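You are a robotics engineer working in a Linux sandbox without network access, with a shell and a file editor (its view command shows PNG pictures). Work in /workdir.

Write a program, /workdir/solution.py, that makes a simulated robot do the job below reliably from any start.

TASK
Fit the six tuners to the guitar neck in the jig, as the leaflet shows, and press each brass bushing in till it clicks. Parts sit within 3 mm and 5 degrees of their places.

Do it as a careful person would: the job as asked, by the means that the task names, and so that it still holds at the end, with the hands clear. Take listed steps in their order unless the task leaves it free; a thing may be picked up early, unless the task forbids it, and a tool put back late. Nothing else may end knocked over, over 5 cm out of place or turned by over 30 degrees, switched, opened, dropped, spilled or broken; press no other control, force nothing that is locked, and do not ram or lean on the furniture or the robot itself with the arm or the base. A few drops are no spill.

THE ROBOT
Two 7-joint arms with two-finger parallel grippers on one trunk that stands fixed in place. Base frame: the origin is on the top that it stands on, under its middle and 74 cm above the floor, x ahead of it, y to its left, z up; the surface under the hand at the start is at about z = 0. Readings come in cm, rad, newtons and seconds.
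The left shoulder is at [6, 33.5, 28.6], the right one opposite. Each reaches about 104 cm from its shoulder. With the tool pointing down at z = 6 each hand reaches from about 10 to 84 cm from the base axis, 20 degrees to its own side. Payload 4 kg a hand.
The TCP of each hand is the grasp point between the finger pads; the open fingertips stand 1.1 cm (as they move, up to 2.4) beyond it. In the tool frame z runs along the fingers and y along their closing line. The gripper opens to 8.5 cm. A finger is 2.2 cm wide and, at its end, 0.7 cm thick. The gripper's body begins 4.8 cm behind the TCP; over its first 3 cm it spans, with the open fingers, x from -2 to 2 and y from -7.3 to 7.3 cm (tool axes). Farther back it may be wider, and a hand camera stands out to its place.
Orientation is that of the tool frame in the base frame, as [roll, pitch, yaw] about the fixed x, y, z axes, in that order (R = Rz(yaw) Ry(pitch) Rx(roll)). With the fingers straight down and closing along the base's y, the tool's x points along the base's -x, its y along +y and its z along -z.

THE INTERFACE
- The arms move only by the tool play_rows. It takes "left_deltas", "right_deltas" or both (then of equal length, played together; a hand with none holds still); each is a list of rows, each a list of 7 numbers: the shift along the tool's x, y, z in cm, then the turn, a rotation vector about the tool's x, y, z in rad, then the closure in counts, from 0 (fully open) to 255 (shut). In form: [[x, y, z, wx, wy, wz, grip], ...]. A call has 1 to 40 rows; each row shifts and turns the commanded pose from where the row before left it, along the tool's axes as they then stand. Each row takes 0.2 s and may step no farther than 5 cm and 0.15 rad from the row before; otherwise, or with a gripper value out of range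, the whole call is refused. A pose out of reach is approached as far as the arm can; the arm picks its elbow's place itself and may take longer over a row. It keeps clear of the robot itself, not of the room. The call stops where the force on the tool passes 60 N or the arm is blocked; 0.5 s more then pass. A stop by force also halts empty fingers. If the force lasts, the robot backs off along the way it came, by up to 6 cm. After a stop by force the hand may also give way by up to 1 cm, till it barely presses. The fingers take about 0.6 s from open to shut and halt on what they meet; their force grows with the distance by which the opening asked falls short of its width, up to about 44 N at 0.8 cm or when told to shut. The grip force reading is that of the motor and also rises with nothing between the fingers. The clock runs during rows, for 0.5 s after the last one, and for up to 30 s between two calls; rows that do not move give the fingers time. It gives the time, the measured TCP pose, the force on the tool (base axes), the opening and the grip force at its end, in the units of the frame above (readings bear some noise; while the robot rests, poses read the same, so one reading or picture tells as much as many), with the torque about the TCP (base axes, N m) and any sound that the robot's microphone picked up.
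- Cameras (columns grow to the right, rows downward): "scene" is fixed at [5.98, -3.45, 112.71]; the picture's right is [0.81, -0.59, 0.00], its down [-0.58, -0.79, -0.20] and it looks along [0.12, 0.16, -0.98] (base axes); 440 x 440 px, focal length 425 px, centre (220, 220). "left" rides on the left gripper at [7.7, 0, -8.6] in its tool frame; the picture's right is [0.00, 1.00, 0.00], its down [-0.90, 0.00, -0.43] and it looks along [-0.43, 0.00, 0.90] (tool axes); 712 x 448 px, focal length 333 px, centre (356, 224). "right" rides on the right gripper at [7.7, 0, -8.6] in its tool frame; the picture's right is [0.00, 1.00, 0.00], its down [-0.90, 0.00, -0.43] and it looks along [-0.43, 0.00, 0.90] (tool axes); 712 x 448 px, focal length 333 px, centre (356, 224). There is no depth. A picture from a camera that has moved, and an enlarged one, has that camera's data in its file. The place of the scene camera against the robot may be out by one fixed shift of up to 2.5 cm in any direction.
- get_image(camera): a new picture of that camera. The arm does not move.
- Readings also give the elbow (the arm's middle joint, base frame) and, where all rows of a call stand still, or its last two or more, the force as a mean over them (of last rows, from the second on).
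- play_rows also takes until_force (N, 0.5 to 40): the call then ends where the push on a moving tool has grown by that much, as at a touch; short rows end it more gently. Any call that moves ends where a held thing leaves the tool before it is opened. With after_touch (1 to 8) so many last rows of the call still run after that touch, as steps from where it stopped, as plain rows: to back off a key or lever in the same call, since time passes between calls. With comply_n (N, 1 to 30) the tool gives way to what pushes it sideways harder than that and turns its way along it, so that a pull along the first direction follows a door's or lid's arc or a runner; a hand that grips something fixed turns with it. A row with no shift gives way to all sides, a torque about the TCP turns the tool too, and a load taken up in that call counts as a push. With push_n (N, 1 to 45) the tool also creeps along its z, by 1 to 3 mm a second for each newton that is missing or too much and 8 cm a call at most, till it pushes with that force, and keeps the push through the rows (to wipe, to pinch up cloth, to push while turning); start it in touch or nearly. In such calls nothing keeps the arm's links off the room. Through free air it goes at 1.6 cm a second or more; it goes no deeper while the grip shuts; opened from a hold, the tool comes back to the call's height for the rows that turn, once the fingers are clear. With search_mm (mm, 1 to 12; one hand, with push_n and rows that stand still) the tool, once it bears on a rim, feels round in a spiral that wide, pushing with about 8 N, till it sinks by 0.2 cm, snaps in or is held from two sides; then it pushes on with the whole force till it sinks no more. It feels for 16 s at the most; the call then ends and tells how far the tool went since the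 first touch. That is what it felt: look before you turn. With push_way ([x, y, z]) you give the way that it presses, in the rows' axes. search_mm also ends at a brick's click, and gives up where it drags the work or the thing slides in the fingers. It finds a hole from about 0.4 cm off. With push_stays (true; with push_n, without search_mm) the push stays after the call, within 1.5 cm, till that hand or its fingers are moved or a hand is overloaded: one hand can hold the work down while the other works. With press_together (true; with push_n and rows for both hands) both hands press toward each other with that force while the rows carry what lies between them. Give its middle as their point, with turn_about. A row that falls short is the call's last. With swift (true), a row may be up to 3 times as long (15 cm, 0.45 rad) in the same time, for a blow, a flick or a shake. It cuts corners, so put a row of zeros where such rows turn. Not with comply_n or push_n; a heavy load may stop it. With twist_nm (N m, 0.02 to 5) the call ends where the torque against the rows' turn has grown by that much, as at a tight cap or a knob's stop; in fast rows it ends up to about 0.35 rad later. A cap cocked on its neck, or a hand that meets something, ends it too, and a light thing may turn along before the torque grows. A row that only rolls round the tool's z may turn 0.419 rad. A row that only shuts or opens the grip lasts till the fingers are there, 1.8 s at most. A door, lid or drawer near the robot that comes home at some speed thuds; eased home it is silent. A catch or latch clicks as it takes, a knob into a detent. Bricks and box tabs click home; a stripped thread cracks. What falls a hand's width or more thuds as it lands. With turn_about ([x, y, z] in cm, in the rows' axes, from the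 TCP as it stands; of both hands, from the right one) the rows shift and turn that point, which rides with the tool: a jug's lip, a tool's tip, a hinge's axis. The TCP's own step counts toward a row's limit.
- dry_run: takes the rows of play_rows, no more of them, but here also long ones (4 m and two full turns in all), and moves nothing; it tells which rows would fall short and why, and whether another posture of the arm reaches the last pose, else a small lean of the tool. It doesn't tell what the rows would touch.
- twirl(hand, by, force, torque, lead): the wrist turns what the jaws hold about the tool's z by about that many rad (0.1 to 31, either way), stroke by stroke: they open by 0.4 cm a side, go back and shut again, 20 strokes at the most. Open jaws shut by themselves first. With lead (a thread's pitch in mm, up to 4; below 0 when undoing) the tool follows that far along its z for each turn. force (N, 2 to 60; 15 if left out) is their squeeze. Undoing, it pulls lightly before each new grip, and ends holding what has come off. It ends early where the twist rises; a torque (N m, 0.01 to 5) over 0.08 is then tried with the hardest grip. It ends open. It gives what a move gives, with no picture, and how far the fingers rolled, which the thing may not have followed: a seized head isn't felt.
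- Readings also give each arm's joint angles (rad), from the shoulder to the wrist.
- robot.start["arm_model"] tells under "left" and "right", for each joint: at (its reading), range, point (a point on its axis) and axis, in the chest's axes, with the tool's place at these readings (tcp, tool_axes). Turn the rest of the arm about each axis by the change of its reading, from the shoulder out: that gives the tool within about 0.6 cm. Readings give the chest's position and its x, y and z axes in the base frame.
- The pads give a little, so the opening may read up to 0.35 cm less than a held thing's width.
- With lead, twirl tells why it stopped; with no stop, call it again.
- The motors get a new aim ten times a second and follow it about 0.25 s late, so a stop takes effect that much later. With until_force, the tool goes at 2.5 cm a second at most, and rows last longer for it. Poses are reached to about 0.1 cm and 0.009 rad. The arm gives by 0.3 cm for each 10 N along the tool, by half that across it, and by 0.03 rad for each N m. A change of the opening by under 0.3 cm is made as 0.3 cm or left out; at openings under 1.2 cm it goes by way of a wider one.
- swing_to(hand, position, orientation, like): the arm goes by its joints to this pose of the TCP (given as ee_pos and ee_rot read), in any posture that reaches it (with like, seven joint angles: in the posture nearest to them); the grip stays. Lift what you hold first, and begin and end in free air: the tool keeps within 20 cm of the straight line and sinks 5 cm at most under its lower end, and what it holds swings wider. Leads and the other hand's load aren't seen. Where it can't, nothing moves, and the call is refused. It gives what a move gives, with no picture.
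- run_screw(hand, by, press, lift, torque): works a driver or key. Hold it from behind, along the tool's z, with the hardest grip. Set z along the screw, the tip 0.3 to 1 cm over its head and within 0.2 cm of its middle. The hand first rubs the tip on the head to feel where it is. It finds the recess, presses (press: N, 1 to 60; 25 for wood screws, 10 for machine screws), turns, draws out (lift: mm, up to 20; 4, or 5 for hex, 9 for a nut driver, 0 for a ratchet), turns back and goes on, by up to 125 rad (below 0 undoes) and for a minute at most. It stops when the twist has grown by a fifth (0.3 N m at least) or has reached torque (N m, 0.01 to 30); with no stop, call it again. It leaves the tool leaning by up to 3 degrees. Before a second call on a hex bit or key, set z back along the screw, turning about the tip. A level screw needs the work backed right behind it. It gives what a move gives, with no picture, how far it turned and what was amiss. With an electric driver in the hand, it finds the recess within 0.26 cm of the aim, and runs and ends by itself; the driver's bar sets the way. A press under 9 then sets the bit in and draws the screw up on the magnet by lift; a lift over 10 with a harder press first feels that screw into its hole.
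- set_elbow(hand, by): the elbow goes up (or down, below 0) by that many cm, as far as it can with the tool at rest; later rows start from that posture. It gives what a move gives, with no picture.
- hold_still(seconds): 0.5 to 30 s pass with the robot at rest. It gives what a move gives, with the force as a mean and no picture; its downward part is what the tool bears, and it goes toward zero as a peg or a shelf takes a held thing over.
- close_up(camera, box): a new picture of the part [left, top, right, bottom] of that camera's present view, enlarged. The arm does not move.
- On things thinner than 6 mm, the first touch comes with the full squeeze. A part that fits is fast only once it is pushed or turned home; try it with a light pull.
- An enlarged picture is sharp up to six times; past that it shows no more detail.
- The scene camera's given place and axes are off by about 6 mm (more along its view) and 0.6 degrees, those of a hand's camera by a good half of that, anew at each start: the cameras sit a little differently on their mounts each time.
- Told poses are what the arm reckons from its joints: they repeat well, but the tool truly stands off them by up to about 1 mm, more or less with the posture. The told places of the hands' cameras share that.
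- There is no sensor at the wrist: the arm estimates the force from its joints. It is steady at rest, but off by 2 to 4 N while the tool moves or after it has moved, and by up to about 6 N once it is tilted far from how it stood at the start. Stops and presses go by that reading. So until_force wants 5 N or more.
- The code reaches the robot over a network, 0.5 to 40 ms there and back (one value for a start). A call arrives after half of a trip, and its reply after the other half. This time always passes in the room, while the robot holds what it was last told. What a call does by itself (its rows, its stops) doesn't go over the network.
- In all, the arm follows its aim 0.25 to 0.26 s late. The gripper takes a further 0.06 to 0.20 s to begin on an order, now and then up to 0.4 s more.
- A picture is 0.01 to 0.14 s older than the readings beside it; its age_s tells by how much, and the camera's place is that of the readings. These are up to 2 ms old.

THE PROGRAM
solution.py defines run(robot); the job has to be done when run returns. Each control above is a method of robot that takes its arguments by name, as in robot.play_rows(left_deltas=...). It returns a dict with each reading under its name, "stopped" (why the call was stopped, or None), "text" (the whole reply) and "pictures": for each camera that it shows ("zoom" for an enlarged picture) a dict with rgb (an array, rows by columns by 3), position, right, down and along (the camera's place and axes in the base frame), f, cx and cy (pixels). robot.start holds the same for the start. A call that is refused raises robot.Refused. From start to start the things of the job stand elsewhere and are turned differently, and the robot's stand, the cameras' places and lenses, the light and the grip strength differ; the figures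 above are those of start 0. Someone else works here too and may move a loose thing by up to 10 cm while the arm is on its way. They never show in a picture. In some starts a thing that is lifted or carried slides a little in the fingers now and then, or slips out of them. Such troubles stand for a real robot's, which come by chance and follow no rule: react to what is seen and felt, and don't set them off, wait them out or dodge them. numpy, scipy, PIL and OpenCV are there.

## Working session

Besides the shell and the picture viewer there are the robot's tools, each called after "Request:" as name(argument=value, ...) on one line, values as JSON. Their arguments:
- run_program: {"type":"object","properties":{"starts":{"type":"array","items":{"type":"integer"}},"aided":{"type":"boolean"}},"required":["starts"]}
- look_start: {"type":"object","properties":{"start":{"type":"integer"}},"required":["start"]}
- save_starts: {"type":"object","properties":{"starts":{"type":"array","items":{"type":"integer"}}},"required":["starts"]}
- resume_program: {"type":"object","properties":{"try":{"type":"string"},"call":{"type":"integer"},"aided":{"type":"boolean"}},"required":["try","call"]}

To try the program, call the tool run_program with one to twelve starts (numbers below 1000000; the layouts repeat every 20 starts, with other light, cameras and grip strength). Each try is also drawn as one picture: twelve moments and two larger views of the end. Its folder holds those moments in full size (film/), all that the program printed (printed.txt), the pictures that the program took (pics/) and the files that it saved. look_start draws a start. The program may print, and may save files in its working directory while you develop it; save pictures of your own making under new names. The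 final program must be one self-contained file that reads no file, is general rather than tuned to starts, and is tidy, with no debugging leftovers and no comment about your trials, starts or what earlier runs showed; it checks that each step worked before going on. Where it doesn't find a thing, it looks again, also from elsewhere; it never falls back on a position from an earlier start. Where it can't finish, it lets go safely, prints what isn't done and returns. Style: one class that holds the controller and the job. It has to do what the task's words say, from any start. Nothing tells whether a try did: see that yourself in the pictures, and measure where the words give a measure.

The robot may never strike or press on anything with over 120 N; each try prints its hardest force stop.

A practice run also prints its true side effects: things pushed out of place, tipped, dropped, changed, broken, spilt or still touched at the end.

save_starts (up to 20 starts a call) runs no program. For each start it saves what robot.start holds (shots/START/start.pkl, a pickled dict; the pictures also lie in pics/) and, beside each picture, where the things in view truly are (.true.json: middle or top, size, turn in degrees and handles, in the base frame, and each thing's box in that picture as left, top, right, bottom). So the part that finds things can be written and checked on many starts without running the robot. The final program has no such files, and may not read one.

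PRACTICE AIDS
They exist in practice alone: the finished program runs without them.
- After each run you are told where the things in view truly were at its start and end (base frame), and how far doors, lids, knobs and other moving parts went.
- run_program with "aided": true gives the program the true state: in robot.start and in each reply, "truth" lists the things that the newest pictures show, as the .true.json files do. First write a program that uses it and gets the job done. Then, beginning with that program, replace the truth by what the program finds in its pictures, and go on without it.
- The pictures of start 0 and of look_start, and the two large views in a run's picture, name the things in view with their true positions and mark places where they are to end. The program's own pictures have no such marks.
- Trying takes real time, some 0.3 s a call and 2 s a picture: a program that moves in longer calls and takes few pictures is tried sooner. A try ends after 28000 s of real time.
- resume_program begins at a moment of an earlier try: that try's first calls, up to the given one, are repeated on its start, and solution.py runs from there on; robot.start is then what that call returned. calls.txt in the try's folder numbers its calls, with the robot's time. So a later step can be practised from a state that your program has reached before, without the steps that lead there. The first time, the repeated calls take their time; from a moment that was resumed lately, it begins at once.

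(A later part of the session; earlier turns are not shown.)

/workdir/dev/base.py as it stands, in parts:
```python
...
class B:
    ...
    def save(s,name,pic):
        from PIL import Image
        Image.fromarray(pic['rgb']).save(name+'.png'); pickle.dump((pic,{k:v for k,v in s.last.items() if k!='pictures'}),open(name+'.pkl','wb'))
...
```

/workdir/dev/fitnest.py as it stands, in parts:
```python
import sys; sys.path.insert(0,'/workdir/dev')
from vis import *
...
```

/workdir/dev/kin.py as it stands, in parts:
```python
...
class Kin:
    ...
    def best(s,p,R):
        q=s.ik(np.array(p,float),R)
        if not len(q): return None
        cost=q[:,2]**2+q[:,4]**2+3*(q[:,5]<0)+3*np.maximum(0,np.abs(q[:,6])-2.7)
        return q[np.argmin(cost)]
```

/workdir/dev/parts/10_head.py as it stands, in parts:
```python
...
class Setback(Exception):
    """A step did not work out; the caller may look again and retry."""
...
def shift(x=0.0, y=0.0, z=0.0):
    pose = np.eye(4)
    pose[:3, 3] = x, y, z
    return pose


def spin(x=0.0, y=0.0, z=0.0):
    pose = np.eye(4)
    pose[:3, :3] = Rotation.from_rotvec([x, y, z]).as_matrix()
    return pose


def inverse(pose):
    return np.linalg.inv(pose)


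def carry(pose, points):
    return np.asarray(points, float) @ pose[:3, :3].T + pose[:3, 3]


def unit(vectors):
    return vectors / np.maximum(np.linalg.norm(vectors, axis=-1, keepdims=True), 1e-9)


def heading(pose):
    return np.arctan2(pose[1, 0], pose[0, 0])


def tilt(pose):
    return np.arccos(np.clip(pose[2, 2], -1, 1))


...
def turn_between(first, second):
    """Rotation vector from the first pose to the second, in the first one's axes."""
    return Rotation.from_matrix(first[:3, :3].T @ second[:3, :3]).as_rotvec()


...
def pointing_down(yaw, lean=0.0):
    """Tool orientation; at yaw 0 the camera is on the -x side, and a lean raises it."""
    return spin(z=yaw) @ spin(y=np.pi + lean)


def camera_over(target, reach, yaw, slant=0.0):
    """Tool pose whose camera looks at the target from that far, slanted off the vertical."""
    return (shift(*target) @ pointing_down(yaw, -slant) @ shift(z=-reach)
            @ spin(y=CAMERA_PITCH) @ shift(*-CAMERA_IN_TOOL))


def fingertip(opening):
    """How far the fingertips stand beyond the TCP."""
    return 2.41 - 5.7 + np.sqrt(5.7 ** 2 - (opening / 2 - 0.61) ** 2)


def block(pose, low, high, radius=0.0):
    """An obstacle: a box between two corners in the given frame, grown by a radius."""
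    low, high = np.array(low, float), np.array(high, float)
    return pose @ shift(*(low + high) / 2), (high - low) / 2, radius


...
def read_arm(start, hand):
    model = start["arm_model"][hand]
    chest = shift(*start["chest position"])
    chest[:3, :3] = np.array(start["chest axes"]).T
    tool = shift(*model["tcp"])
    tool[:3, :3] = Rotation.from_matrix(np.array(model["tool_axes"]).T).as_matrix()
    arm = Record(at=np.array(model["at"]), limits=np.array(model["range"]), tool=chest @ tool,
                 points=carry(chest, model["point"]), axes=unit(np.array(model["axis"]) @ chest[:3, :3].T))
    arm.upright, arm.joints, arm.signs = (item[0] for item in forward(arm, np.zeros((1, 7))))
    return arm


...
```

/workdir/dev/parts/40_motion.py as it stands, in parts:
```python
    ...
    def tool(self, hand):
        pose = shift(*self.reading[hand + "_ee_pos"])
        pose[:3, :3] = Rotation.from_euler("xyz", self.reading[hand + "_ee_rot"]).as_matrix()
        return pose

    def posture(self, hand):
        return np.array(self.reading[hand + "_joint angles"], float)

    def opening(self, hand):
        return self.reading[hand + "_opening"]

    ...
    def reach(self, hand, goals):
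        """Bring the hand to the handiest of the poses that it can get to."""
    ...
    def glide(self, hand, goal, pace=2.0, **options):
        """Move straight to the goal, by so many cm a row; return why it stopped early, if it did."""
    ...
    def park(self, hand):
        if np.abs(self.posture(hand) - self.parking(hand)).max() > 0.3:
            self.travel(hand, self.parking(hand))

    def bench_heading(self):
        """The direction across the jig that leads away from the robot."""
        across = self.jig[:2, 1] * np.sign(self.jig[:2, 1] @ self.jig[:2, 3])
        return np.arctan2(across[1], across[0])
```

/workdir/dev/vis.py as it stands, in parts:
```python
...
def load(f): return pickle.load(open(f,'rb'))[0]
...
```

```bash
cd /workdir; cat > dev/parts/20_shapes.py <<'E'
# ------------------------------------------------------------------ shapes

def edge_rows(first, second, one_face, other_face, sharp, step):
    """Points along an edge: place, direction, its two faces' normals, sharpness and length."""
    length = np.linalg.norm(second - first)
    count = int(length / step) + 1
    places = first + np.outer((np.arange(count) + 0.5) / count, second - first)
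    rest = np.r_[(second - first) / length, one_face, other_face, sharp, length / count]
    return np.hstack([places, np.tile(rest, (count, 1))])


def solid(corners, step=0.15, creases=False):
    """Edges and bounding planes of a convex body."""
    hull = ConvexHull(corners)
    rows = []
    for face, (vertices, neighbours) in enumerate(zip(hull.simplices, hull.neighbors)):
        for k, other in enumerate(neighbours):
            normals = hull.equations[[face, other], :3]
            if face < other and normals[0] @ normals[1] < 0.9999:
                sharp = creases and normals[0] @ normals[1] < 0.8
                rows.append(edge_rows(*hull.points[np.delete(vertices, k)], *normals, sharp, step))
    return np.vstack(rows), np.unique(hull.equations.round(5), axis=0)


def contour(points, z, step=0.15, face=1, sharp=True):
    """Edges along a level line; the material lies to its left, under (or, face -1, over) it."""
    points = np.column_stack([points, np.full(len(points), z)])
    return np.vstack([edge_rows(a, b, face * UP, unit(np.cross(b - a, UP)), sharp, step)
                      for a, b in zip(points, points[1:])]), None


def circle(radius, x=0.0, y=0.0, sides=24):
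    angles = np.linspace(0, 2 * np.pi, sides + 1)
    return np.column_stack([x + radius * np.cos(angles), y + radius * np.sin(angles)])


def lathe(*rings):
    return np.vstack([np.column_stack([circle(radius)[1:], np.full(24, z)]) for radius, z in rings])


def slab(half_outline, bottom, top, bevel):
    """Corners of a bevelled plate that is symmetric about its x axis."""
    outline = np.vstack([half_outline, np.array(half_outline) * (1, -1)])
    middle = (outline.min(0) + outline.max(0)) / 2
    inner = middle + (outline - middle) * (1 - 2 * bevel / np.ptp(outline, axis=0))
    levels = ((inner, bottom), (outline, bottom + bevel), (outline, top - bevel), (inner, top))
    return np.vstack([np.column_stack([ring, np.full(len(ring), z)]) for ring, z in levels])


def box_corners(low, high):
    return np.array([np.where(pick, high, low) for pick in np.ndindex(2, 2, 2)], float)


def make_shape(pieces, red=False):
    edges = np.vstack([rows for rows, _ in pieces])
    owner = np.concatenate([np.full(len(rows), k) for k, (rows, _) in enumerate(pieces)])
    return Record(edges=edges, owner=owner, red=red, solids=[planes for _, planes in pieces],
                  centre=(edges[:, :3].min(0) + edges[:, :3].max(0)) / 2)


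def post_pieces(bottom):
    return [solid(lathe((0.3, bottom), (0.3, 3.0))), solid(lathe((0.3, 3.5), (0.3, 3.62), (0.2, TUNER_HEIGHT)), creases=True)]


def tuner_shape():
    body = [(-1.31, 0.82), (-1.28, 0.89), (-1.2, 0.92), (0.35, 0.92), (0.58, 0.87), (0.77, 0.75), (0.89, 0.57), (0.94, 0.33)]
    knob = [(-2.5, 0.6), (-2.57, 0.7), (-3.4, 0.9), (-3.6, 0.91), (-3.85, 0.8), (-4.03, 0.57), (-4.11, 0.25)]
    shaft = carry(shift(z=0.5) @ spin(y=np.pi / 2), lathe((0.3, -2.6), (0.3, -1.2)))
    return make_shape([solid(slab(body, 0, TUNER_BODY, 0.05)), solid(slab(knob, 0.18, 0.82, 0.08)), solid(shaft),
                       solid(lathe((0.46, 0.9), (0.46, 1.4), (0.3, 1.6))), *post_pieces(1.5)])


def bushing_shape():
    return make_shape([solid(lathe((0.41, 0), (0.47, 0.08), (0.47, BARREL + 0.1))),
                       solid(lathe((0.75, BARREL), (0.75, 1.02), (0.6, 1.08), (0.33, BUSHING_HEIGHT))),
                       contour(circle(0.32)[::-1], BUSHING_HEIGHT + 0.01), contour(circle(0.32)[::-1], -0.01, face=-1)])


def nest_shape():
    lines = [[(6.5, -3.9), (6.5, 3.9)], [(-6.5, 3.9), (-6.5, -3.9)]]
    half = [[(b, 4.2), (a, 4.2)] for a, b in ((-6.2, -4.7), (-3.3, -0.7), (0.7, 3.3), (4.7, 6.2))]
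    for x, y in POSTS:
        half += [[(x + 1.01, y + 0.9), (x + 1.01, y - 0.5)], [(x + 0.6, y - 1.01), (x - 0.6, y - 1.01)],
                 [(x - 1.01, y - 0.5), (x - 1.01, y + 0.9)]]
    lines += half + [np.array(line)[::-1] * (1, -1) for line in half]
    return make_shape([contour(line, z, 0.2, face, False) for line in lines
                       for z, face in ((NEST_TOP, 1), (NEST_FLOOR, -1))], red=True)


def head_pieces():
    rim = [(-8.8, -2.45), (-7.7, -3.0), (-6.7, -3.7), (6.5, -3.08), (8.15, 0.8), (7.0, 3.05), (-6.7, 3.7), (-7.7, 3.0), (-8.8, 2.45)]
    return [contour(rim, HEAD_TOP, 0.3)] + [contour(circle(0.5, x, side * y)[::-1], HEAD_TOP)
                                            for x, y in POSTS for side in (-1, 1)]


def neck_half_width(x):
    return np.interp(x, (HEEL, NUT), (2.8, 2.15))


def inlay_dots():
    frets = NUT - SCALE_LENGTH * (1 - 2 ** (-np.arange(22) / 12))
    places = [(3, 0), (5, 0), (7, 0), (9, 0), (12, -1), (12, 1), (15, 0), (17, 0), (19, 0)]
    return np.array([((frets[k - 1] + frets[k]) / 2, y, BOARD_TOP) for k, y in places])


def neck_shape():
    board = [(x, side * neck_half_width(x)) for x, side in ((NUT, 1), (HEEL, 1), (HEEL, -1), (NUT, -1))]
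    return make_shape(head_pieces() + [contour(board, BOARD_TOP, 0.6)]
                      + [contour(circle(0.3, x, y, 12), BOARD_TOP) for x, y, _ in DOTS])


def placed_blocks(pose, boxes):
    return [block(pose, low, high) for low, high in boxes]


DOTS = inlay_dots()
NEST_SHAPE, HEAD_SHAPE, POST_SHAPE = nest_shape(), make_shape(head_pieces()), make_shape(post_pieces(2.4))
JIG_BLOCKS = [((-57.6, -4.7, 0), (7.5, 4.7, 1.2)), ((-6.5, -4.2, 0), (6.5, 4.2, NEST_TOP)),
              ((-56.1, -4, 0), (-51.1, 4, NECK_SEAT)), ((-54, -3.7, 0), (-53.2, 3.7, 4.7))]
STRIP_BLOCKS = [((-13.5, -1.8, 0), (13.5, 1.8, 0.8))] + [((x - 0.25, -0.25, 0), (x + 0.25, 0.25, 1.5))
                                                         for x in np.linspace(-11.25, 11.25, 6)]
TUNER = Record(
    name="tuner", shape=tuner_shape(),
    blocks=[((-4.1, -0.92, 0), (0.95, 0.92, TUNER_BODY)), ((-0.3, -0.3, 0), (0.3, 0.3, TUNER_HEIGHT))],
    balls=np.array([(x, y, 0.5, 0.55) for x in (-3.6, -2.4, -0.9, 0.5) for y in (-0.45, 0.45)] + [(0, 0, 3.3, 0.5)]))
BUSHING = Record(
    name="bushing", shape=bushing_shape(), blocks=[((-0.7, -0.7, 0), (0.7, 0.7, BUSHING_HEIGHT))],
    balls=np.array([(0, 0, 0.7, 0.75)]))
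NECK = Record(
    name="neck", shape=neck_shape(),
    blocks=[((-9, -3.7, 0), (8.1, 3.7, HEAD_TOP)), ((-33, -2.45, 0), (-9, 2.45, 2.8)), ((HEEL, -2.8, 0), (-33, 2.8, 2.8))],
    balls=np.array([(x, y, 1.4, 1.6) for x in np.linspace(HEEL + 1.3, 6.8, 22)
                    for y in ((-1.5, 1.5) if x < NUT else (-2.4, 0, 2.4))]))


E
cat > dev/parts/30_vision.py <<'E'
# ------------------------------------------------------------------ vision

def aim(view, mount):
    """Set the view's camera pose from the told one and the correction of its mount."""
    view.pose = view.told @ shift(*mount[:3]) @ spin(*mount[3:])
    view.eye = view.pose[:3, 3]
    return view


def make_view(picture, mount, tool, opening):
    told = shift(*picture["position"])
    told[:3, :3] = Rotation.from_matrix(np.column_stack([picture[k] for k in ("right", "down", "along")])).as_matrix()
    rgb = picture["rgb"].astype(np.float32)
    tip, half = fingertip(opening), opening / 2
    fingers = [((-1.25, half - 0.05, tip - 4), (1.25, half + 0.9, tip + 0.15)),
               ((-1.25, half - 0.05, tip - 4), (1.25, half + 1.5, tip - 0.4)),
               ((-2.1, half - 0.6, tip - 8), (2.1, half + 3.8, tip - 3.3))]
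    covers = [ConvexHull(carry(tool, box_corners(*corners) * (1, side, 1))).equations[:, :]
              for corners in fingers for side in (-1, 1)]
    return aim(Record(rgb=rgb, tone=np.log(rgb + 20), told=told, f=picture["f"], covers=covers,
                      centre=np.array([picture["cx"], picture["cy"]]) - 0.5, size=np.array(rgb.shape[1::-1])), mount)


def project(view, points):
    local = (np.asarray(points, float) - view.eye) @ view.pose[:3, :3]
    return view.centre + view.f * local[..., :2] / np.maximum(local[..., 2:], 0.1)


def ground(view, pixels, z):
    """Where the rays through the pixels meet the level z."""
    pixels = np.asarray(pixels, float)
    rays = np.concatenate([(pixels - view.centre) / view.f, np.ones_like(pixels[..., :1])], -1) @ view.pose[:3, :3].T
    return view.eye + rays * (z - view.eye[2]) / np.minimum(rays[..., 2:], -1e-3)


def screened(points, eye, planes):
    """Whether a convex body lies between the points and the eye."""
    start = points @ planes[:, :3].T + planes[:, 3] + 0.01
    slope = (eye - points) @ planes[:, :3].T
    share = -start / np.where(np.abs(slope) < 1e-9, 1e-9, slope)
    return np.where(slope < 0, share, 0).max(1).clip(0) < np.where(slope >= 0, share, 1).min(1).clip(None, 1)


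def in_sight(view, points, border=3):
    pixels = project(view, points)
    seen = ((pixels > border) & (pixels < view.size - 1 - border)).all(1)
    for planes in view.covers:
        seen[seen] = ~screened(points[seen], view.eye, planes)
    return seen


def covered_by(view, *things):
    """The view, knowing that things (shape, pose) hide what is behind them."""
    more = [planes @ inverse(pose) for shape, pose in things for planes in shape.solids if planes is not None]
    return Record(**{**vars(view), "covers": view.covers + more})


def visible_edges(view, shape, pose):
    """The shape's edges that show in the view: places, pixels, outward normals there, and lengths."""
    eye = carry(inverse(pose), view.eye)
    toward = eye - shape.edges[:, :3]
    one, other = ((toward * shape.edges[:, k:k + 3]).sum(1) > 0 for k in (6, 9))
    keep = np.where(shape.edges[:, 12] > 0, one, one != other)
    edges, owner = shape.edges[keep], shape.owner[keep]
    keep = np.ones(len(edges), bool)
    for k, planes in enumerate(shape.solids):
        if planes is not None:
            keep &= (owner == k) | ~screened(edges[:, :3], eye, planes)
    keep[keep] = in_sight(view, carry(pose, edges[keep, :3]))
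    edges = edges[keep]
    points = carry(pose, edges[:, :3])
    pixels = project(view, points)
    along = project(view, carry(pose, edges[:, :3] + 0.01 * edges[:, 3:6])) - pixels
    outward = project(view, carry(pose, edges[:, :3] + 0.01 * (edges[:, 6:9] + edges[:, 9:12]))) - pixels
    normals = unit(along[:, ::-1] * (1, -1))
    normals *= np.where((normals * outward).sum(1) < 0, -1, 1)[:, None]
    scale = view.f / ((points - view.eye) @ view.pose[:3, 2])
    lengths = edges[:, 13] * np.linalg.norm(along, axis=1) / (0.01 * scale)
    return Record(points=points, pixels=pixels, normals=normals, scale=scale, lengths=lengths)


def sample(image, pixels):
    pixels = np.asarray(pixels, np.float32)
    return cv2.remap(image, pixels[..., 0], pixels[..., 1], cv2.INTER_LINEAR, borderMode=cv2.BORDER_REPLICATE)


def redness(rgb):
    return (rgb[..., 0] - rgb[..., 1]) / (rgb[..., 0] + rgb[..., 1] + 10)


def edge_offsets(view, edges, reach, red):
    """For each model edge, the offsets (cm) and strengths (0 to 1) of the clearest picture edges near it."""
    scale = np.median(edges.scale)
    blur = max(0.8, min(0.1 * reach, 0.03) * scale)
    steps = np.arange(-int(reach * scale + 3 * blur + 2), int(reach * scale + 3 * blur + 3))
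    pixels = edges.pixels[:, None] + steps[:, None] * edges.normals[:, None]
    along = edges.normals[:, None, ::-1] * (1, -1) * max(1.0, 0.022 * scale)
    profile = np.mean([sample(view.rgb if red else view.tone, pixels + k * along) for k in range(-2, 3)], axis=0)
    if red:
        slope = np.maximum(-gaussian_filter1d(redness(profile), blur, axis=1, order=1), 0) * blur
    else:
        slope = np.linalg.norm(gaussian_filter1d(profile, blur, axis=1, order=1), axis=2) * blur
    before, here, after = slope[:, :-2], slope[:, 1:-1], slope[:, 2:]
    peaks = np.where((here >= before) & (here > after), here, 0)
    offsets = steps[1:-1] + 0.5 * (before - after) / np.minimum(before - 2 * here + after, -1e-9)
    order = np.argsort(-peaks, axis=1)[:, :4]
    peaks = np.take_along_axis(peaks, order, 1)
    strength = peaks ** 2 / (peaks ** 2 + 0.04 ** 2) * (peaks / np.maximum(peaks[:, :1], 1e-9)) ** 0.5
    return np.take_along_axis(offsets, order, 1) / edges.scale[:, None], strength


def fit(views, shape, pose, slack, reach=0.3, origin=None):
    """Refine a pose till the shape's edges lie on the pictures'.

    slack says how far it may be from the origin pose: sideways, up, in tilt and in turn.
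    Returns the pose and the share of its visible edges that the pictures bear out.
    """
    origin = pose if origin is None else origin
    stiffness = np.diag(np.array(slack, float)[[0, 0, 1, 2, 2, 3]] ** -2.0)
    for stage in (reach, reach, reach / 2, max(reach / 4, 0.1), 0.08, 0.08):
        centre = carry(pose, shape.centre)
        gathered = []
        for view in views:
            edges = visible_edges(view, shape, pose)
            if len(edges.points) >= 8:
                local = (edges.points - view.eye) @ view.pose[:3, :3]
                push = np.column_stack([edges.normals, -(edges.normals * local[:, :2]).sum(1) / local[:, 2]])
                push = push @ view.pose[:3, :3].T
                gathered.append((np.hstack([push, np.cross(edges.points - centre, push)]), edges.lengths,
                                 np.maximum(0.018, 0.6 / edges.scale), *edge_offsets(view, edges, stage, shape.red)))
        if not gathered:
            return pose, 0.0
        rows, lengths, grain, offsets, strength = (np.concatenate(item) for item in zip(*gathered))
        moved = np.r_[centre - carry(origin, shape.centre), origin[:3, :3] @ turn_between(origin, pose)]
        change = np.zeros(6)
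        for share in (0.6, 0.45, 0.35, 0.25):
            spread = np.maximum(share * stage, grain)[:, None]
            pull = strength * np.exp(-0.5 * ((offsets - (rows @ change)[:, None]) / spread) ** 2)
            wanted = (pull * offsets).sum(1) / np.maximum(pull.sum(1), 1e-9)
            weight = pull.sum(1) / (pull.sum(1) + 0.15) * lengths / (0.3 * spread[:, 0] ** 2)
            change = np.linalg.solve(rows.T @ (rows * weight[:, None]) + stiffness,
                                     rows.T @ (weight * wanted) - stiffness @ moved)
        pose = shift(*centre + change[:3]) @ spin(*change[3:]) @ shift(*-centre) @ pose
    support = (strength * np.exp(-0.5 * ((offsets - (rows @ change)[:, None]) / (1.5 * grain[:, None])) ** 2)).max(1)
    return pose, float(support @ lengths / lengths.sum())


def edge_maps(view, shrink):
    """Edge strength in eight directions, in a reduced picture."""
    tone = cv2.GaussianBlur(cv2.resize(view.tone, None, fx=shrink, fy=shrink, interpolation=cv2.INTER_AREA), (0, 0), 0.7)
    dx, dy = (cv2.Sobel(tone, cv2.CV_32F, *order, scale=0.125) for order in ((1, 0), (0, 1)))
    size = np.sqrt((dx ** 2 + dy ** 2).sum(2)) + 1e-6
    maps = []
    for angle in np.arange(8) * np.pi / 8:
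        share = np.linalg.norm(dx * np.cos(angle) + dy * np.sin(angle), axis=2) / size
        strength = (size ** 2 / (size ** 2 + 0.05 ** 2) * share ** 8).astype(np.float32)
        maps.append(cv2.GaussianBlur(strength, (0, 0), 0.8))
    return np.array(maps)


def search(view, shape, poses, radius, keep=3):
    """Slide each of the poses about, level, within the radius; return those that match the picture best."""
    centre = carry(poses[0], shape.centre)
    scale = view.f / np.linalg.norm(centre - view.eye)
    shrink = min(1.0, 14 / scale)
    maps = edge_maps(view, shrink)
    steps = np.arange(-int(radius * scale * shrink) - 1, int(radius * scale * shrink) + 2)
    maps = np.pad(maps, ((0, 0), (steps[-1] + 1,) * 2, (steps[-1] + 1,) * 2))
    found = []
    for pose in poses:
        edges = visible_edges(view, shape, pose)
        if len(edges.points) < 8:
            continue
        cells = np.round((edges.pixels + 0.5) * shrink - 0.5).astype(int) + 1
        bins = np.round(np.arctan2(edges.normals[:, 1], edges.normals[:, 0]) * 8 / np.pi).astype(int) % 8
        total = sum(length * maps[k, y:y + len(steps), x:x + len(steps)]
                    for length, k, (x, y) in zip(edges.lengths, bins, cells)) / (edges.lengths.sum() + 1)
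        y, x = np.unravel_index(total.argmax(), total.shape)
        centre = carry(pose, shape.centre)
        place = ground(view, project(view, centre) + steps[[x, y]] / shrink, centre[2])
        found.append((total.max(), shift(*place - centre) @ pose))
    return [pose for _, pose in sorted(found, key=lambda item: -item[0])[:keep]]


def locate(view, shape, poses, radius, slack, keep=3):
    """Search, then refine; return the best pose and its support."""
    fits = [fit([view], shape, pose, slack, 0.2) for pose in search(view, shape, poses, radius, keep)]
    return max(fits, key=lambda item: item[1], default=(poses[0], 0.0))


E
cat > dev/build.sh <<'E'
#!/bin/bash
cd /workdir; cat dev/parts/*.py > dev/main.py
E
chmod +x dev/build.sh
cat > dev/off.py <<'E'
"""offline helpers"""
import sys,json,pickle,glob,os
sys.path.insert(0,'/workdir/dev')
import numpy as np, cv2
from PIL import Image
np.set_printoptions(precision=3,suppress=True,linewidth=170)
ns={}
for f in sorted(glob.glob('/workdir/dev/parts/[123]*.py')):
    if 'class' not in os.path.basename(f): exec(compile(open(f).read(),f,'exec'),globals())
def tool_of(pic):
    T=shift(*pic['position']); T[:3,:3]=Rotation.from_matrix(np.column_stack([pic[k] for k in ('right','down','along')])).as_matrix()
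    M=shift(*CAMERA_IN_TOOL)@spin(y=-CAMERA_PITCH)@spin(z=np.pi/2)
    return T@inverse(M)
def vpk(f,mount=np.zeros(6),opening=8.52):
    pic=pickle.load(open(f,'rb'))[0]; return make_view(pic,mount,tool_of(pic),opening)
def rawpic(f):
    f=f.rsplit('.',1)[0]; pic={k:(np.array(v) if isinstance(v,list) else v) for k,v in json.load(open(f+'.json')).items()}; pic['rgb']=np.array(Image.open(f+'.png').convert('RGB')); return pic
def vpng(f,mount=np.zeros(6),opening=8.52):
    pic=rawpic(f); return make_view(pic,mount,tool_of(pic),opening)
def draw(view,*things,text=None,im=None):
    im=view.rgb.astype(np.uint8).copy() if im is None else im
    for (shape,pose),col in zip(things,[(0,255,255),(0,255,0),(255,0,255),(255,255,0)]*20):
        for p in visible_edges(view,shape,pose).pixels: cv2.circle(im,tuple(np.round(p*16).astype(int).tolist()),10,col,-1,cv2.LINE_AA,4)
    if text: cv2.putText(im,text,(4,16),0,.5,(255,255,0),1,cv2.LINE_AA)
    return im
def tile(ims,out,cols=2,scale=1):
    if scale!=1: ims=[cv2.resize(i,None,fx=scale,fy=scale,interpolation=cv2.INTER_AREA) for i in ims]
    h=max(i.shape[0] for i in ims);w=max(i.shape[1] for i in ims)
    W=np.zeros((h*((len(ims)+cols-1)//cols),w*cols,3),np.uint8)
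    for k,i in enumerate(ims): W[h*(k//cols):h*(k//cols)+i.shape[0],w*(k%cols):w*(k%cols)+i.shape[1]]=i
    Image.fromarray(W).save(out)
def ps(T): return '%s yaw %.2f tilt %.2f'%(T[:3,3].round(3),np.degrees(heading(T)),np.degrees(tilt(T)))
E
cat > dev/t1.py <<'E'
from off import *
import time
fix=np.array([-.02,-.01,-.15,.001,-.004,.005]); ims=[]
for f in ['007_start0/tun%d'%i for i in range(4)]+['006_start0/tun%d'%i for i in range(3)]:
    v=vpk(f'/workdir/runs/{f}.pkl',fix); t=time.time()
    hyp=[shift(42.5,49.3,0)@spin(z=a)@shift(3.3) for a in np.radians(np.arange(0,360,10))]
    T,s=locate(v,TUNER.shape,hyp,1.0,(1,1,.1,1)); print(f,ps(T),s,time.time()-t); ims.append(draw(v,(TUNER.shape,T)))
for f,c,fx in [('006_start0/bush0',(53.4,22.9),fix),('006_start0/bush1',(53.4,22.9),fix),('006_start0/side0',(26,-12.1),fix*0),('006_start0/side1',(26,-12.1),fix*0)]:
    v=vpk(f'/workdir/runs/{f}.pkl',fx); t=time.time()
    hyp=[shift(*c,0),shift(*c,1.1)@spin(np.pi)]+[shift(*c,.75)@spin(z=a)@spin(np.pi/2)@shift(z=-.55) for a in np.radians(np.arange(0,360,20))]
    T,s=locate(v,BUSHING.shape,hyp,1.0,(1,1,.1,1)); print(f,ps(T),s,time.time()-t); ims.append(draw(v,(BUSHING.shape,T)))
tile([ims[i] for i in (0,1,3,5,8,9)],'/workdir/pics/a.png')
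ims=[]
for f in ['007_start0/head%d'%i for i in range(1,4)]+['006_start0/head%d'%i for i in range(2)]:
    v=vpk(f'/workdir/runs/{f}.pkl',fix); t=time.time()
    T,s=fit([v],HEAD_SHAPE,shift(44.9,14.5,0)@spin(z=np.radians(88)),(1,1,.1,1),.5); print(f,ps(T),s,time.time()-t); ims.append(draw(v,(NECK.shape,T)))
v=vpk(f'/workdir/runs/006_start0/heel2.pkl');ims.append(draw(v,(NECK.shape,T)))
tile(ims,'/workdir/pics/b.png')
for i in range(8):
    v=vpk(f'/workdir/runs/007_start0/nest{i}.pkl',fix); T,s=fit([v],NEST_SHAPE,shift(32.3,21.2,0)@spin(z=np.radians(91)),(1,1,.1,1),.5); print(ps(T),s)
E
cd dev; python3 t1.py
```

```text
007_start0/tun0 [42.536 52.609  0.198] yaw 98.54 tilt 0.30 0.790767900024859 0.1316089630126953
007_start0/tun1 [42.327 52.604  0.31 ] yaw 99.62 tilt 1.01 0.6841130921516324 0.13054943084716797
007_start0/tun2 [42.526 52.643  0.083] yaw 98.29 tilt 0.77 0.6538867225753788 0.12072181701660156
007_start0/tun3 [42.499 52.763  0.339] yaw 98.59 tilt 0.34 0.7207073841242003 0.1315014362335205
006_start0/tun0 [42.534 52.602  0.235] yaw 98.63 tilt 0.30 0.7833933136242153 0.13104891777038574
006_start0/tun1 [42.352 52.594  0.296] yaw 100.50 tilt 1.40 0.6785880295100088 0.132704496383667
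006_start0/tun2 [42.577 52.584  0.112] yaw 99.08 tilt 0.76 0.6103146704957545 0.12375402450561523
006_start0/bush0 [53.5   22.874  0.257] yaw -4.79 tilt 0.86 0.9568167536821678 0.043784141540527344
006_start0/bush1 [53.487 22.863 -0.029] yaw -3.29 tilt 0.34 0.8538735385981209 0.046173095703125
006_start0/side0 [ 26.892 -12.211   0.648] yaw -92.00 tilt 89.10 0.8117397578892196 0.04642772674560547
006_start0/side1 [ 26.826 -12.204   0.936] yaw -92.06 tilt 89.18 0.8124549075860285 0.04880213737487793
007_start0/head1 [44.752 14.562  0.044] yaw 88.69 tilt 0.73 0.6543195119166787 0.013794422149658203
007_start0/head2 [44.782 14.53   0.069] yaw 88.41 tilt 0.20 0.7044672336225484 0.013964176177978516
007_start0/head3 [44.68  14.57   0.222] yaw 89.02 tilt 0.94 0.5970300383815192 0.015662193298339844
006_start0/head0 [44.906 14.433  0.172] yaw 88.37 tilt 0.87 0.6280939057575016 0.015596151351928711
006_start0/head1 [44.689 14.45   0.106] yaw 89.20 tilt 0.55 0.685135860586661 0.014386177062988281
[32.159 21.079  0.078] yaw 89.96 tilt 0.27 0.7380624481070399
[32.15  21.029  0.063] yaw 89.99 tilt 0.37 0.7428079648138011
[32.178 21.064  0.075] yaw 90.02 tilt 0.23 0.7425344353128993
[32.154 20.998  0.084] yaw 90.02 tilt 0.47 0.7584619180923976
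[32.144 21.086  0.015] yaw 89.96 tilt 0.24 0.7535433946961565
[32.188 21.027  0.044] yaw 90.02 tilt 0.37 0.7115665551861203
[32.087 21.041  0.002] yaw 90.02 tilt 0.12 0.7249509102965178
[32.16  21.074  0.077] yaw 89.98 tilt 0.41 0.7382992555710217
```

View /workdir/pics/a.png

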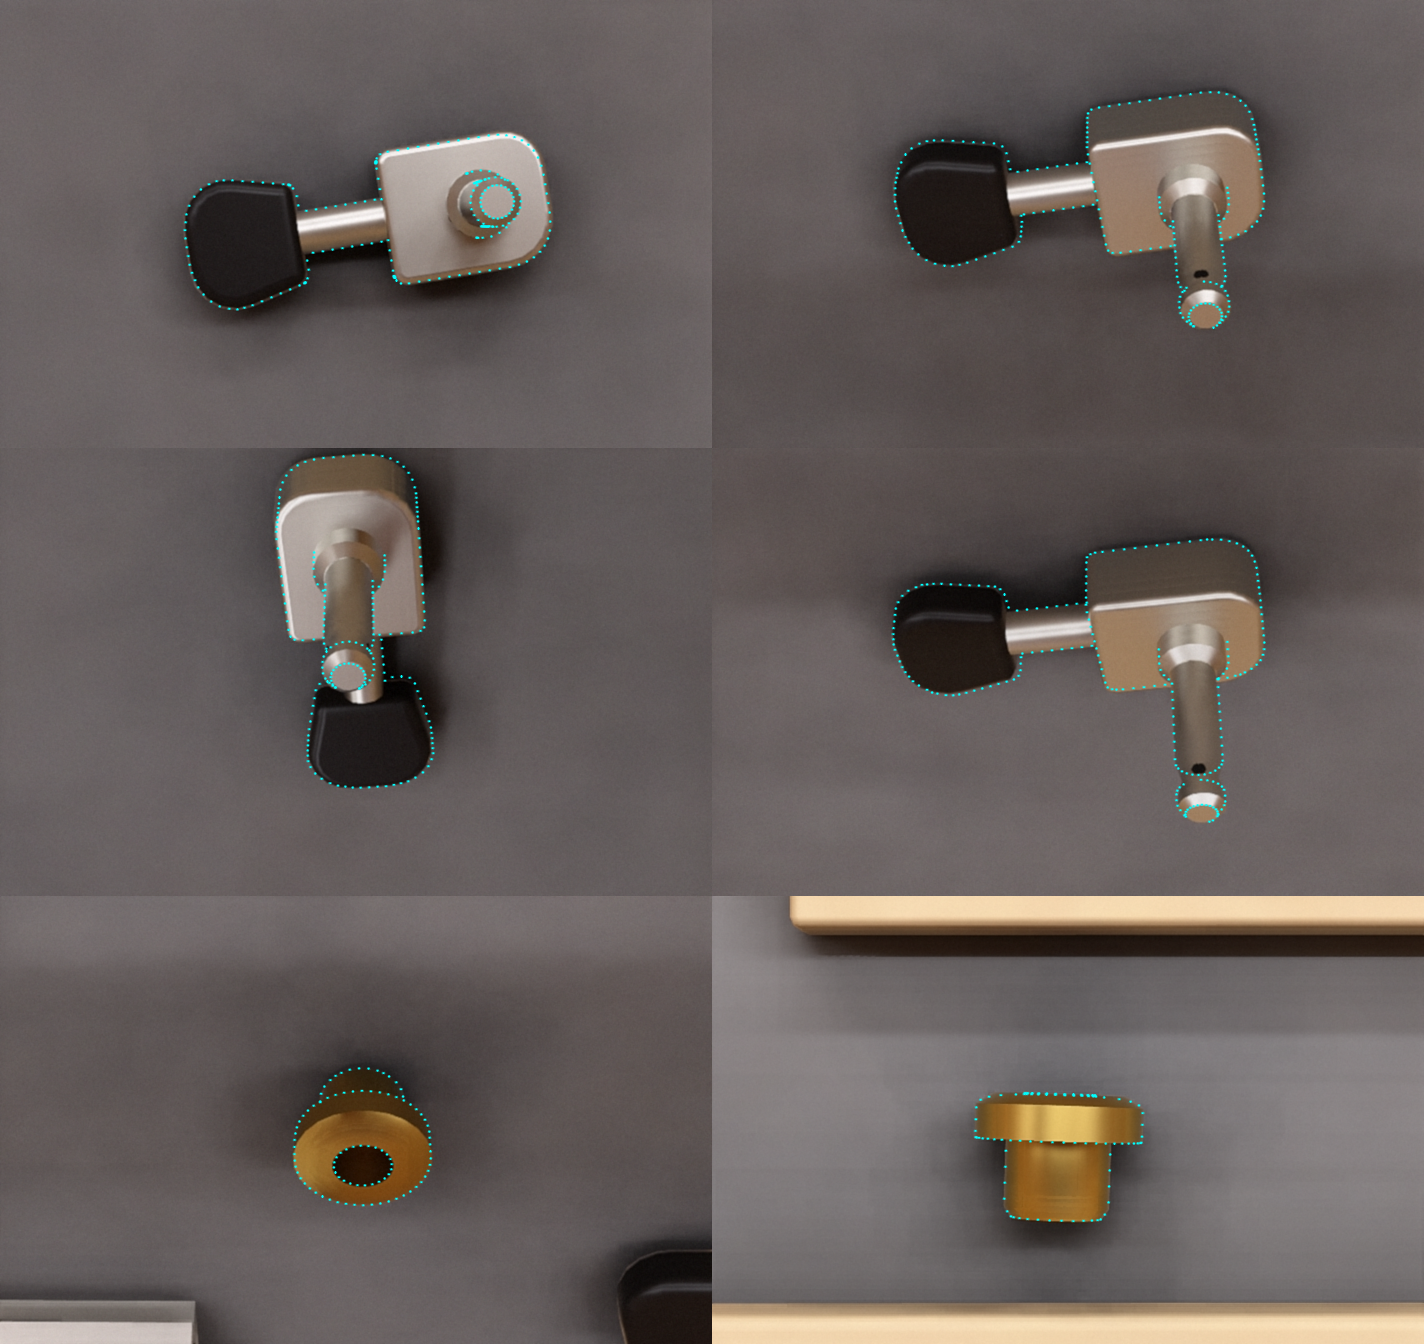

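```bash
cd /workdir; python3 - <<'E'
import sys; sys.path.insert(0,'dev')
from off import *
for f in sorted(glob.glob('runs/007_start0/[nth]*_f.pkl')):
    pic,l=pickle.load(open(f,'rb'))
    for h in ('left','right'):
        Rt=Rotation.from_euler('xyz',l[h+'_ee_rot']).as_matrix()
        if np.linalg.norm(pic['position']-l[h+'_ee_pos'])<13: print(h,Rt.T@(pic['position']-l[h+'_ee_pos']),Rt.T@pic['along'],Rt.T@pic['right'])
for s in range(6):
    l=pickle.load(open(f'shots/{s}/start.pkl','rb'))
    for h in ('left','right'):
        pic=l['pictures'][h];Rt=Rotation.from_euler('xyz',l[h+'_ee_rot']).as_matrix(); print(s,h,Rt.T@(pic['position']-l[h+'_ee_pos']))
E
cat > dev/parts/35_class.py <<'E'
class TunerFitter:
    """Controls both arms and does the job."""

    def __init__(self, robot):
        self.robot, self.reading = robot, robot.start
        self.arms = {hand: read_arm(robot.start, hand) for hand in HANDS}
        self.closure = dict.fromkeys(HANDS, 0)
        self.mount = {hand: np.zeros(6) for hand in HANDS}
        self.lens = {}
        for hand in HANDS:
            view = make_view(robot.start["pictures"][hand], self.mount[hand], self.tool(hand), FULL_OPENING)
            self.lens[hand] = Record(place=inverse(self.tool(hand)) @ view.told, f=view.f, centre=view.centre, size=view.size)
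        self.jig = self.strip = self.held = None
        self.furniture = [block(np.eye(4), (-200, -200, 0), (200, 200, 21))]
        self.parts = []
        self.clicks = 0

E
cat > dev/parts/50_look.py <<'E'
    # ------------------------------------------------------------- looking

    def camera(self, hand):
        """The hand's camera as it stands, without a picture."""
        lens = self.lens[hand]
        return aim(Record(**vars(lens), told=self.tool(hand) @ lens.place, covers=[]), self.mount[hand])

    def look(self, hand, points=None, margin=1.0):
        """Take a picture; given points, enlarge it to them and the margin (cm) around them."""
        if points is None:
            picture = self.robot.get_image(camera=hand)["pictures"][hand]
        else:
            camera = self.camera(hand)
            pixels = project(camera, points)
            border = margin * camera.f / np.linalg.norm(np.mean(points, axis=0) - camera.eye)
            size = camera.size * np.clip(((np.ptp(pixels, axis=0) + 2 * border) / camera.size).max(), 1 / 6, 0.95)
            corner = np.clip((pixels.min(0) + pixels.max(0) - size) / 2, 0.01, camera.size - size - 0.01)
            picture = self.robot.close_up(camera=hand, box=[*corner.tolist(), *(corner + size).tolist()])["pictures"]["zoom"]
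        return make_view(picture, self.mount[hand], self.tool(hand), self.opening(hand))

    def look_from(self, hand, target, reach, slant=0.0, yaws=(0, np.pi)):
        """Bring the camera over the target; the yaws count from the bench's direction."""
        base = 0 if self.jig is None else self.bench_heading()
        self.reach(hand, [camera_over(target, reach, base + yaw, slant) for yaw in yaws])
        return self.look(hand)

    def find_jig(self):
        for hand, target in (("left", (24, 22, 0)), ("right", (24, -20, 0)), ("left", (34, 10, 0)), ("right", (34, -8, 0)),
                             ("left", (30, 40, 0)), ("right", (30, -40, 0))):
            try:
                view = self.look_from(hand, target, 52, yaws=(-0.5, 0, 0.5))
            except Setback as reason:
                print(reason)
                continue
            for guess in nest_guesses(view):
                close = self.look(hand, carry(guess, NEST_CORNERS), 3)
                pose, support = max((fit([close], NEST_SHAPE, guess @ spin(z=turn), (1, 0.5, 0.01, 0.1), 0.6)
                                     for turn in (0, np.pi)), key=lambda item: item[1])
                print("jig", hand, pose[:3, 3].round(2), np.degrees(heading(pose)), support)
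                if support > 0.4:
                    self.jig = shift(*pose[:2, 3]) @ spin(z=heading(pose))
                    return
        raise Setback("the jig was not found")

    def bench(self):
        """Frame at the jig's middle with x pointing away from the robot."""
        return shift(*carry(self.jig, (-25, 0, 0))) @ spin(z=self.bench_heading())

    def calibrate(self, hand):
        """Find how the camera truly sits on the hand, by turning and shifting the hand over the nest."""
        self.park(OTHER[hand])
        above = carry(self.jig, (0, 0, 15))
        outward = np.arctan2(*(self.arms[hand].joints[1] - above)[1::-1])
        self.reach(hand, [shift(*above) @ pointing_down(outward + turn) for turn in (0, -0.3, 0.3)])
        middle = self.tool(hand)
        seen = []
        for move in (spin(z=-1.3), spin(z=1.3), shift(4, 0, -8), shift(2, 5, -2), shift(2, -5, -2)):
            self.glide(hand, middle @ move, 4.0)
            self.rest(hand, 2)
            view = self.look(hand, carry(self.jig, NEST_CORNERS), 1.5)
            pose, support = fit([view], NEST_SHAPE, self.jig, (1, 1, 0.03, 0.1), 0.8)
            print("cal", hand, pose[:3, 3].round(2), np.degrees(heading(pose)), np.degrees(tilt(pose)), support)
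            if support > 0.4:
                seen.append((view.told, carry(inverse(view.pose) @ pose, NEST_CORNERS)))
        if len(seen) < 3:
            raise Setback(f"the {hand} camera does not see the nest well")

        def misfit(values):
            corners = carry(shift(*values[6:8]) @ spin(z=values[8]), NEST_CORNERS)
            mount = shift(*values[:3]) @ spin(*values[3:6])
            errors = [(carry(told @ mount, points) - corners) / (0.03, 0.03, 0.06) for told, points in seen]
            return np.r_[np.ravel(errors), values[:3] / 0.3, values[3:6] / 0.006]

        result = least_squares(misfit, np.r_[np.zeros(6), self.jig[:2, 3], heading(self.jig)], loss="soft_l1")
        values = result.x
        print("mount", hand, values.round(4), np.abs(result.fun).mean())
        self.mount[hand], self.jig = values[:6], shift(*values[6:8]) @ spin(z=values[8])

E
cat >> dev/parts/30_vision.py <<'E'
def blobs(mask, least=1):
    """Pixel lists of the mask's connected patches."""
    count, labels, stats, _ = cv2.connectedComponentsWithStats(mask.astype(np.uint8))
    return [np.argwhere(labels[y:y + h, x:x + w] == k)[:, ::-1] + (x, y)
            for k, (x, y, w, h, area) in enumerate(stats) if k and area >= least]


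def rectangle(points):
    """Pose, length and width of the smallest rectangle around points on a level."""
    centre, sides, angle = cv2.minAreaRect(points[:, :2].astype(np.float32))
    return shift(*centre) @ spin(z=np.radians(angle + 90 * (sides[1] > sides[0]))), max(sides), min(sides)


def nest_guesses(view):
    """Poses of the red patches that have the nest's size."""
    for patch in blobs(redness(cv2.GaussianBlur(view.rgb, (0, 0), 1)) > 0.36, 400):
        pose, length, width = rectangle(ground(view, patch, NEST_TOP))
        if abs(length - 13) < 1.2 and abs(width - 8.4) < 1.2:
            yield pose


E
sed -i 's/^DOTS = inlay_dots()/DOTS = inlay_dots()\nNEST_CORNERS = np.array([(x, y, NEST_TOP) for x in (-6.5, 6.5) for y in (-4.2, 4.2)])/' dev/parts/20_shapes.py
dev/build.sh
cat > solution.py <<'E'
import sys
sys.path.insert(0,'/workdir/dev')
from main import *
import pickle,time
def run(robot):
    t0=time.time()
    j=TunerFitter(robot)
    j.find_jig()
    B=j.bench()
    j.furniture=[block(B,(20,-150,0),(60,150,27)),block(B,(40,-150,0),(60,150,200)),block(np.eye(4),(-200,-200,0),(200,200,6))]
    for hand,ys in (('left',35),('right',-5)):
        j.calibrate(hand); B=j.bench()
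        for k,(x,y,sl) in enumerate(((-12,ys,0),(20,ys,.5))):
            try:
                v=j.look_from(hand,carry(B,(x,y,0)),52,sl,(0,np.pi,.3,-.3) if sl==0 else (0,.3,-.3))
                pickle.dump((dict(rgb=v.rgb.astype(np.uint8),told=v.told,f=v.f,centre=v.centre),j.mount[hand],j.tool(hand),j.jig,j.reading['left_joint angles'],j.reading['right_joint angles']),open(f'sv_{hand}{k}.pk','wb'))
                print('view',hand,k,j.posture(hand))
            except Setback as e: print('view',hand,k,e)
    print('real',time.time()-t0,'sim',j.reading['t'])
E
```

```text
left [ 7.715 -0.086 -8.594] [-0.431  0.     0.902] [0.001 1.    0.   ]
left [ 7.685 -0.039 -8.542] [-0.429 -0.001  0.903] [-0.     1.     0.001]
left [ 7.676 -0.08  -8.578] [-0.43   0.001  0.903] [ 0.     1.    -0.001]
left [ 7.692 -0.065 -8.548] [-0.43  -0.001  0.903] [-0.001  1.     0.001]
right [ 7.768 -0.056 -8.693] [-0.43  -0.     0.903] [-0.001  1.     0.   ]
right [ 7.748 -0.049 -8.7  ] [-0.43  -0.     0.903] [-0.001  1.    -0.   ]
right [ 7.747 -0.03  -8.688] [-0.43  -0.     0.903] [-0.  1.  0.]
left [ 7.717 -0.047 -8.584] [-0.43  -0.     0.903] [0. 1. 0.]
left [ 7.704 -0.058 -8.597] [-0.43   0.     0.903] [-0.001  1.    -0.001]
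left [ 7.696 -0.05  -8.619] [-0.429 -0.001  0.903] [-0.001  1.     0.001]
left [ 7.72  -0.061 -8.624] [-0.43  -0.     0.903] [-0.  1.  0.]
left [ 7.686 -0.04  -8.6  ] [-0.429 -0.001  0.903] [-0.001  1.     0.001]
left [ 7.688 -0.046 -8.607] [-0.43  -0.     0.903] [-0.001  1.    -0.   ]
left [ 7.691 -0.082 -8.572] [-0.429 -0.     0.903] [-0.  1.  0.]
left [ 7.704 -0.044 -8.565] [-0.43  -0.001  0.903] [-0.001  1.     0.   ]
right [ 7.758 -0.039 -8.694] [-0.431  0.     0.902] [-0.     1.    -0.001]
right [ 7.71  -0.029 -8.692] [-0.43  -0.001  0.903] [-0.001  1.     0.   ]
right [ 7.77  -0.046 -8.685] [-0.43   0.     0.903] [-0.001  1.    -0.001]
left [ 7.706 -0.062 -8.574] [-0.429  0.     0.903] [-0.001  1.    -0.001]
left [ 7.699 -0.051 -8.571] [-0.43  -0.001  0.903] [-0.001  1.     0.   ]
left [ 7.691 -0.079 -8.578] [-0.43   0.     0.903] [-0.002  1.    -0.001]
left [ 7.682 -0.06  -8.566] [-0.43  -0.001  0.903] [-0.001  1.     0.   ]
0 left [ 7.7   -0.041 -8.6  ]
0 right [ 7.73 -0.06 -8.7 ]
1 left [ 7.7   -0.077 -8.6  ]
1 right [ 7.76  -0.037 -8.68 ]
2 left [ 7.727 -0.078 -8.564]
2 right [ 7.74  -0.027 -8.67 ]
3 left [ 7.727 -0.054 -8.585]
3 right [ 7.767 -0.032 -8.704]
4 left [ 7.69  -0.034 -8.57 ]
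4 right [ 7.74  -0.038 -8.72 ]
5 left [ 7.73 -0.05 -8.57]
5 right [ 7.723 -0.012 -8.695]
```

Request:
run_program(starts=[0,5])

```text
start 0: the program crashed; ended at 0 s after 0 calls; force stops 0; side effects: none; picture: runs/009_start0/film.png
truly, at the start (base frame, cm): fretted guitar neck middle [44.2, -10.2, 1.4], turned -92.0 degrees; tuner middle [47.7, 37.3, 1.9], turned -159.0 degrees; tuner middle [26.2, 37.3, 1.9], turned 131.0 degrees; tuner middle [38.1, 39.3, 1.9], turned 45.0 degrees; tuner middle [58.3, 26.9, 1.9], turned -90.0 degrees; tuner middle [38.9, 31.6, 1.9], turned 60.0 degrees; tuner middle [42.8, 51.0, 1.9], turned 9.0 degrees; brass bushing middle [53.4, 22.9, 0.6], turned 84.0 degrees; brass bushing middle [26.1, -20.3, 0.6], turned 69.0 degrees; brass bushing middle [26.0, -12.1, 0.7], turned 88.0 degrees; fret wire carton middle [65.2, 60.0, 4.2], turned -88.0 degrees; nut blanks carton middle [65.2, 42.0, 4.2], turned -93.0 degrees; leaflet middle [66.2, -0.3, 13.3], turned -91.0 degrees
truly, at the end (base frame, cm): fretted guitar neck middle [44.2, -10.2, 1.4], turned -92.0 degrees; tuner middle [47.7, 37.3, 1.9], turned -159.0 degrees; tuner middle [26.2, 37.3, 1.9], turned 131.0 degrees; tuner middle [38.1, 39.3, 1.9], turned 45.0 degrees; tuner middle [58.3, 26.9, 1.9], turned -90.0 degrees; tuner middle [38.9, 31.6, 1.9], turned 60.0 degrees; tuner middle [42.8, 51.0, 1.9], turned 9.0 degrees; brass bushing middle [53.4, 22.9, 0.6], turned 84.0 degrees; brass bushing middle [26.1, -20.3, 0.6], turned 69.0 degrees; brass bushing middle [26.0, -12.1, 0.7], turned 88.0 degrees; fret wire carton middle [65.2, 60.0, 4.2], turned -88.0 degrees; nut blanks carton middle [65.2, 42.0, 4.2], turned -93.0 degrees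; leaflet middle [66.2, -0.3, 13.3], turned -91.0 degrees
Traceback (most recent call last):
  File "solution.py", line 8, in run
    j.find_jig()
    ~~~~~~~~~~^^
  File "/workdir/dev/main.py", line 819, in find_jig
    view = self.look_from(hand, target, 52, yaws=(-0.5, 0, 0.5))
  File "/workdir/dev/main.py", line 812, in look_from
    self.reach(hand, [camera_over(target, reach, base + yaw, slant) for yaw in yaws])
    ~~~~~~~~~~^^^^^^^^^^^^^^^^^^^^^^^^^^^^^^^^^^^^^^^^^^^^^^^^^^^^^^^^^^^^^^^^^^^^^^^
  File "/workdir/dev/main.py", line 746, in reach
    options = [self.best_posture(hand, [goal], balls, blocks, 1.5) for goal in goals]
               ~~~~~~~~~~~~~~~~~^^^^^^^^^^^^^^^^^^^^^^^^^^^^^^^^^^
  File "/workdir/dev/main.py", line 667, in best_posture
    postures = along = postures_for(arm, goals[0])
                       ~~~~~~~~~~~~^^^^^^^^^^^^^^^
  File "/workdir/dev/main.py", line 200, in postures_for
    wrist = (elbow * Rotation.from_euler("y", bend)).inv() * Rotation.from_matrix((goal @ arm.upright.T)[:3, :3])
                                                             ~~~~~~~~~~~~~~~~~~~~^^^^^^^^^^^^^^^^^^^^^^^^^^^^^^^^
  File "scipy/spatial/transform/_rotation.pyx", line 1143, in scipy.spatial.transform._rotation.Rotation.from_matrix
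ValueError: Non-positive determinant (left-handed or null coordinate frame) in rotation matrix 0: [[ 161.58092258  882.41887197 3572.60498896]
 [ 121.94611329  671.11122955 2719.66334206]
 [ 244.59408027 1345.43951762 5443.92739915]].

start 5: the program crashed; ended at 0 s after 0 calls; force stops 0; side effects: none; picture: runs/009_start5/film.png
truly, at the start (base frame, cm): fretted guitar neck middle [56.5, -16.2, 1.4], turned -44.0 degrees; tuner middle [27.2, 21.7, 1.9], turned -33.0 degrees; tuner middle [13.7, 8.7, 1.9], turned 158.0 degrees; tuner middle [45.8, 21.1, 1.9], turned -109.0 degrees; tuner middle [11.3, -16.1, 1.9], turned 8.0 degrees; tuner middle [28.7, 12.8, 1.9], turned 173.0 degrees; tuner middle [21.8, 15.6, 1.9], turned -10.0 degrees; brass bushing middle [14.3, -22.4, 0.6], turned 38.0 degrees; brass bushing middle [29.7, -33.0, 0.6], turned 44.0 degrees; brass bushing middle [25.9, -14.9, 0.6], turned 19.0 degrees; brass bushing middle [19.6, -28.4, 0.6], turned 115.0 degrees; brass bushing middle [44.3, -35.3, 1.4], turned -140.0 degrees; brass bushing middle [23.2, -18.2, 0.6], turned 135.0 degrees; leaflet middle [65.9, 0.3, 13.3], turned -48.0 degrees; nut blanks carton middle [37.6, 33.4, 4.2], turned -48.0 degrees
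truly, at the end (base frame, cm): fretted guitar neck middle [56.5, -16.2, 1.4], turned -44.0 degrees; tuner middle [27.2, 21.7, 1.9], turned -33.0 degrees; tuner middle [13.7, 8.7, 1.9], turned 158.0 degrees; tuner middle [45.8, 21.1, 1.9], turned -109.0 degrees; tuner middle [11.3, -16.1, 1.9], turned 8.0 degrees; tuner middle [28.7, 12.8, 1.9], turned 173.0 degrees; tuner middle [21.8, 15.6, 1.9], turned -10.0 degrees; brass bushing middle [14.3, -22.4, 0.6], turned 38.0 degrees; brass bushing middle [29.7, -33.0, 0.6], turned 44.0 degrees; brass bushing middle [25.9, -14.9, 0.6], turned 19.0 degrees; brass bushing middle [19.6, -28.4, 0.6], turned 115.0 degrees; brass bushing middle [44.3, -35.3, 1.4], turned -140.0 degrees; brass bushing middle [23.2, -18.2, 0.6], turned 135.0 degrees; leaflet middle [65.9, 0.3, 13.3], turned -48.0 degrees; nut blanks carton middle [37.6, 33.4, 4.2], turned -48.0 degrees
Traceback (most recent call last):
  File "solution.py", line 8, in run
    j.find_jig()
    ~~~~~~~~~~^^
  File "/workdir/dev/main.py", line 819, in find_jig
    view = self.look_from(hand, target, 52, yaws=(-0.5, 0, 0.5))
  File "/workdir/dev/main.py", line 812, in look_from
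    self.reach(hand, [camera_over(target, reach, base + yaw, slant) for yaw in yaws])
    ~~~~~~~~~~^^^^^^^^^^^^^^^^^^^^^^^^^^^^^^^^^^^^^^^^^^^^^^^^^^^^^^^^^^^^^^^^^^^^^^^
  File "/workdir/dev/main.py", line 746, in reach
    options = [self.best_posture(hand, [goal], balls, blocks, 1.5) for goal in goals]
               ~~~~~~~~~~~~~~~~~^^^^^^^^^^^^^^^^^^^^^^^^^^^^^^^^^^
  File "/workdir/dev/main.py", line 667, in best_posture
    postures = along = postures_for(arm, goals[0])
                       ~~~~~~~~~~~~^^^^^^^^^^^^^^^
  File "/workdir/dev/main.py", line 200, in postures_for
    wrist = (elbow * Rotation.from_euler("y", bend)).inv() * Rotation.from_matrix((goal @ arm.upright.T)[:3, :3])
                                                             ~~~~~~~~~~~~~~~~~~~~^^^^^^^^^^^^^^^^^^^^^^^^^^^^^^^^
  File "scipy/spatial/transform/_rotation.pyx", line 1143, in scipy.spatial.transform._rotation.Rotation.from_matrix
ValueError: Non-positive determinant (left-handed or null coordinate frame) in rotation matrix 0: [[ 162.13914909  882.29702431 3572.73239833]
 [ 122.37092836  671.01857456 2719.76027706]
 [ 245.4448287  1345.25397403 5444.1215016 ]].
```

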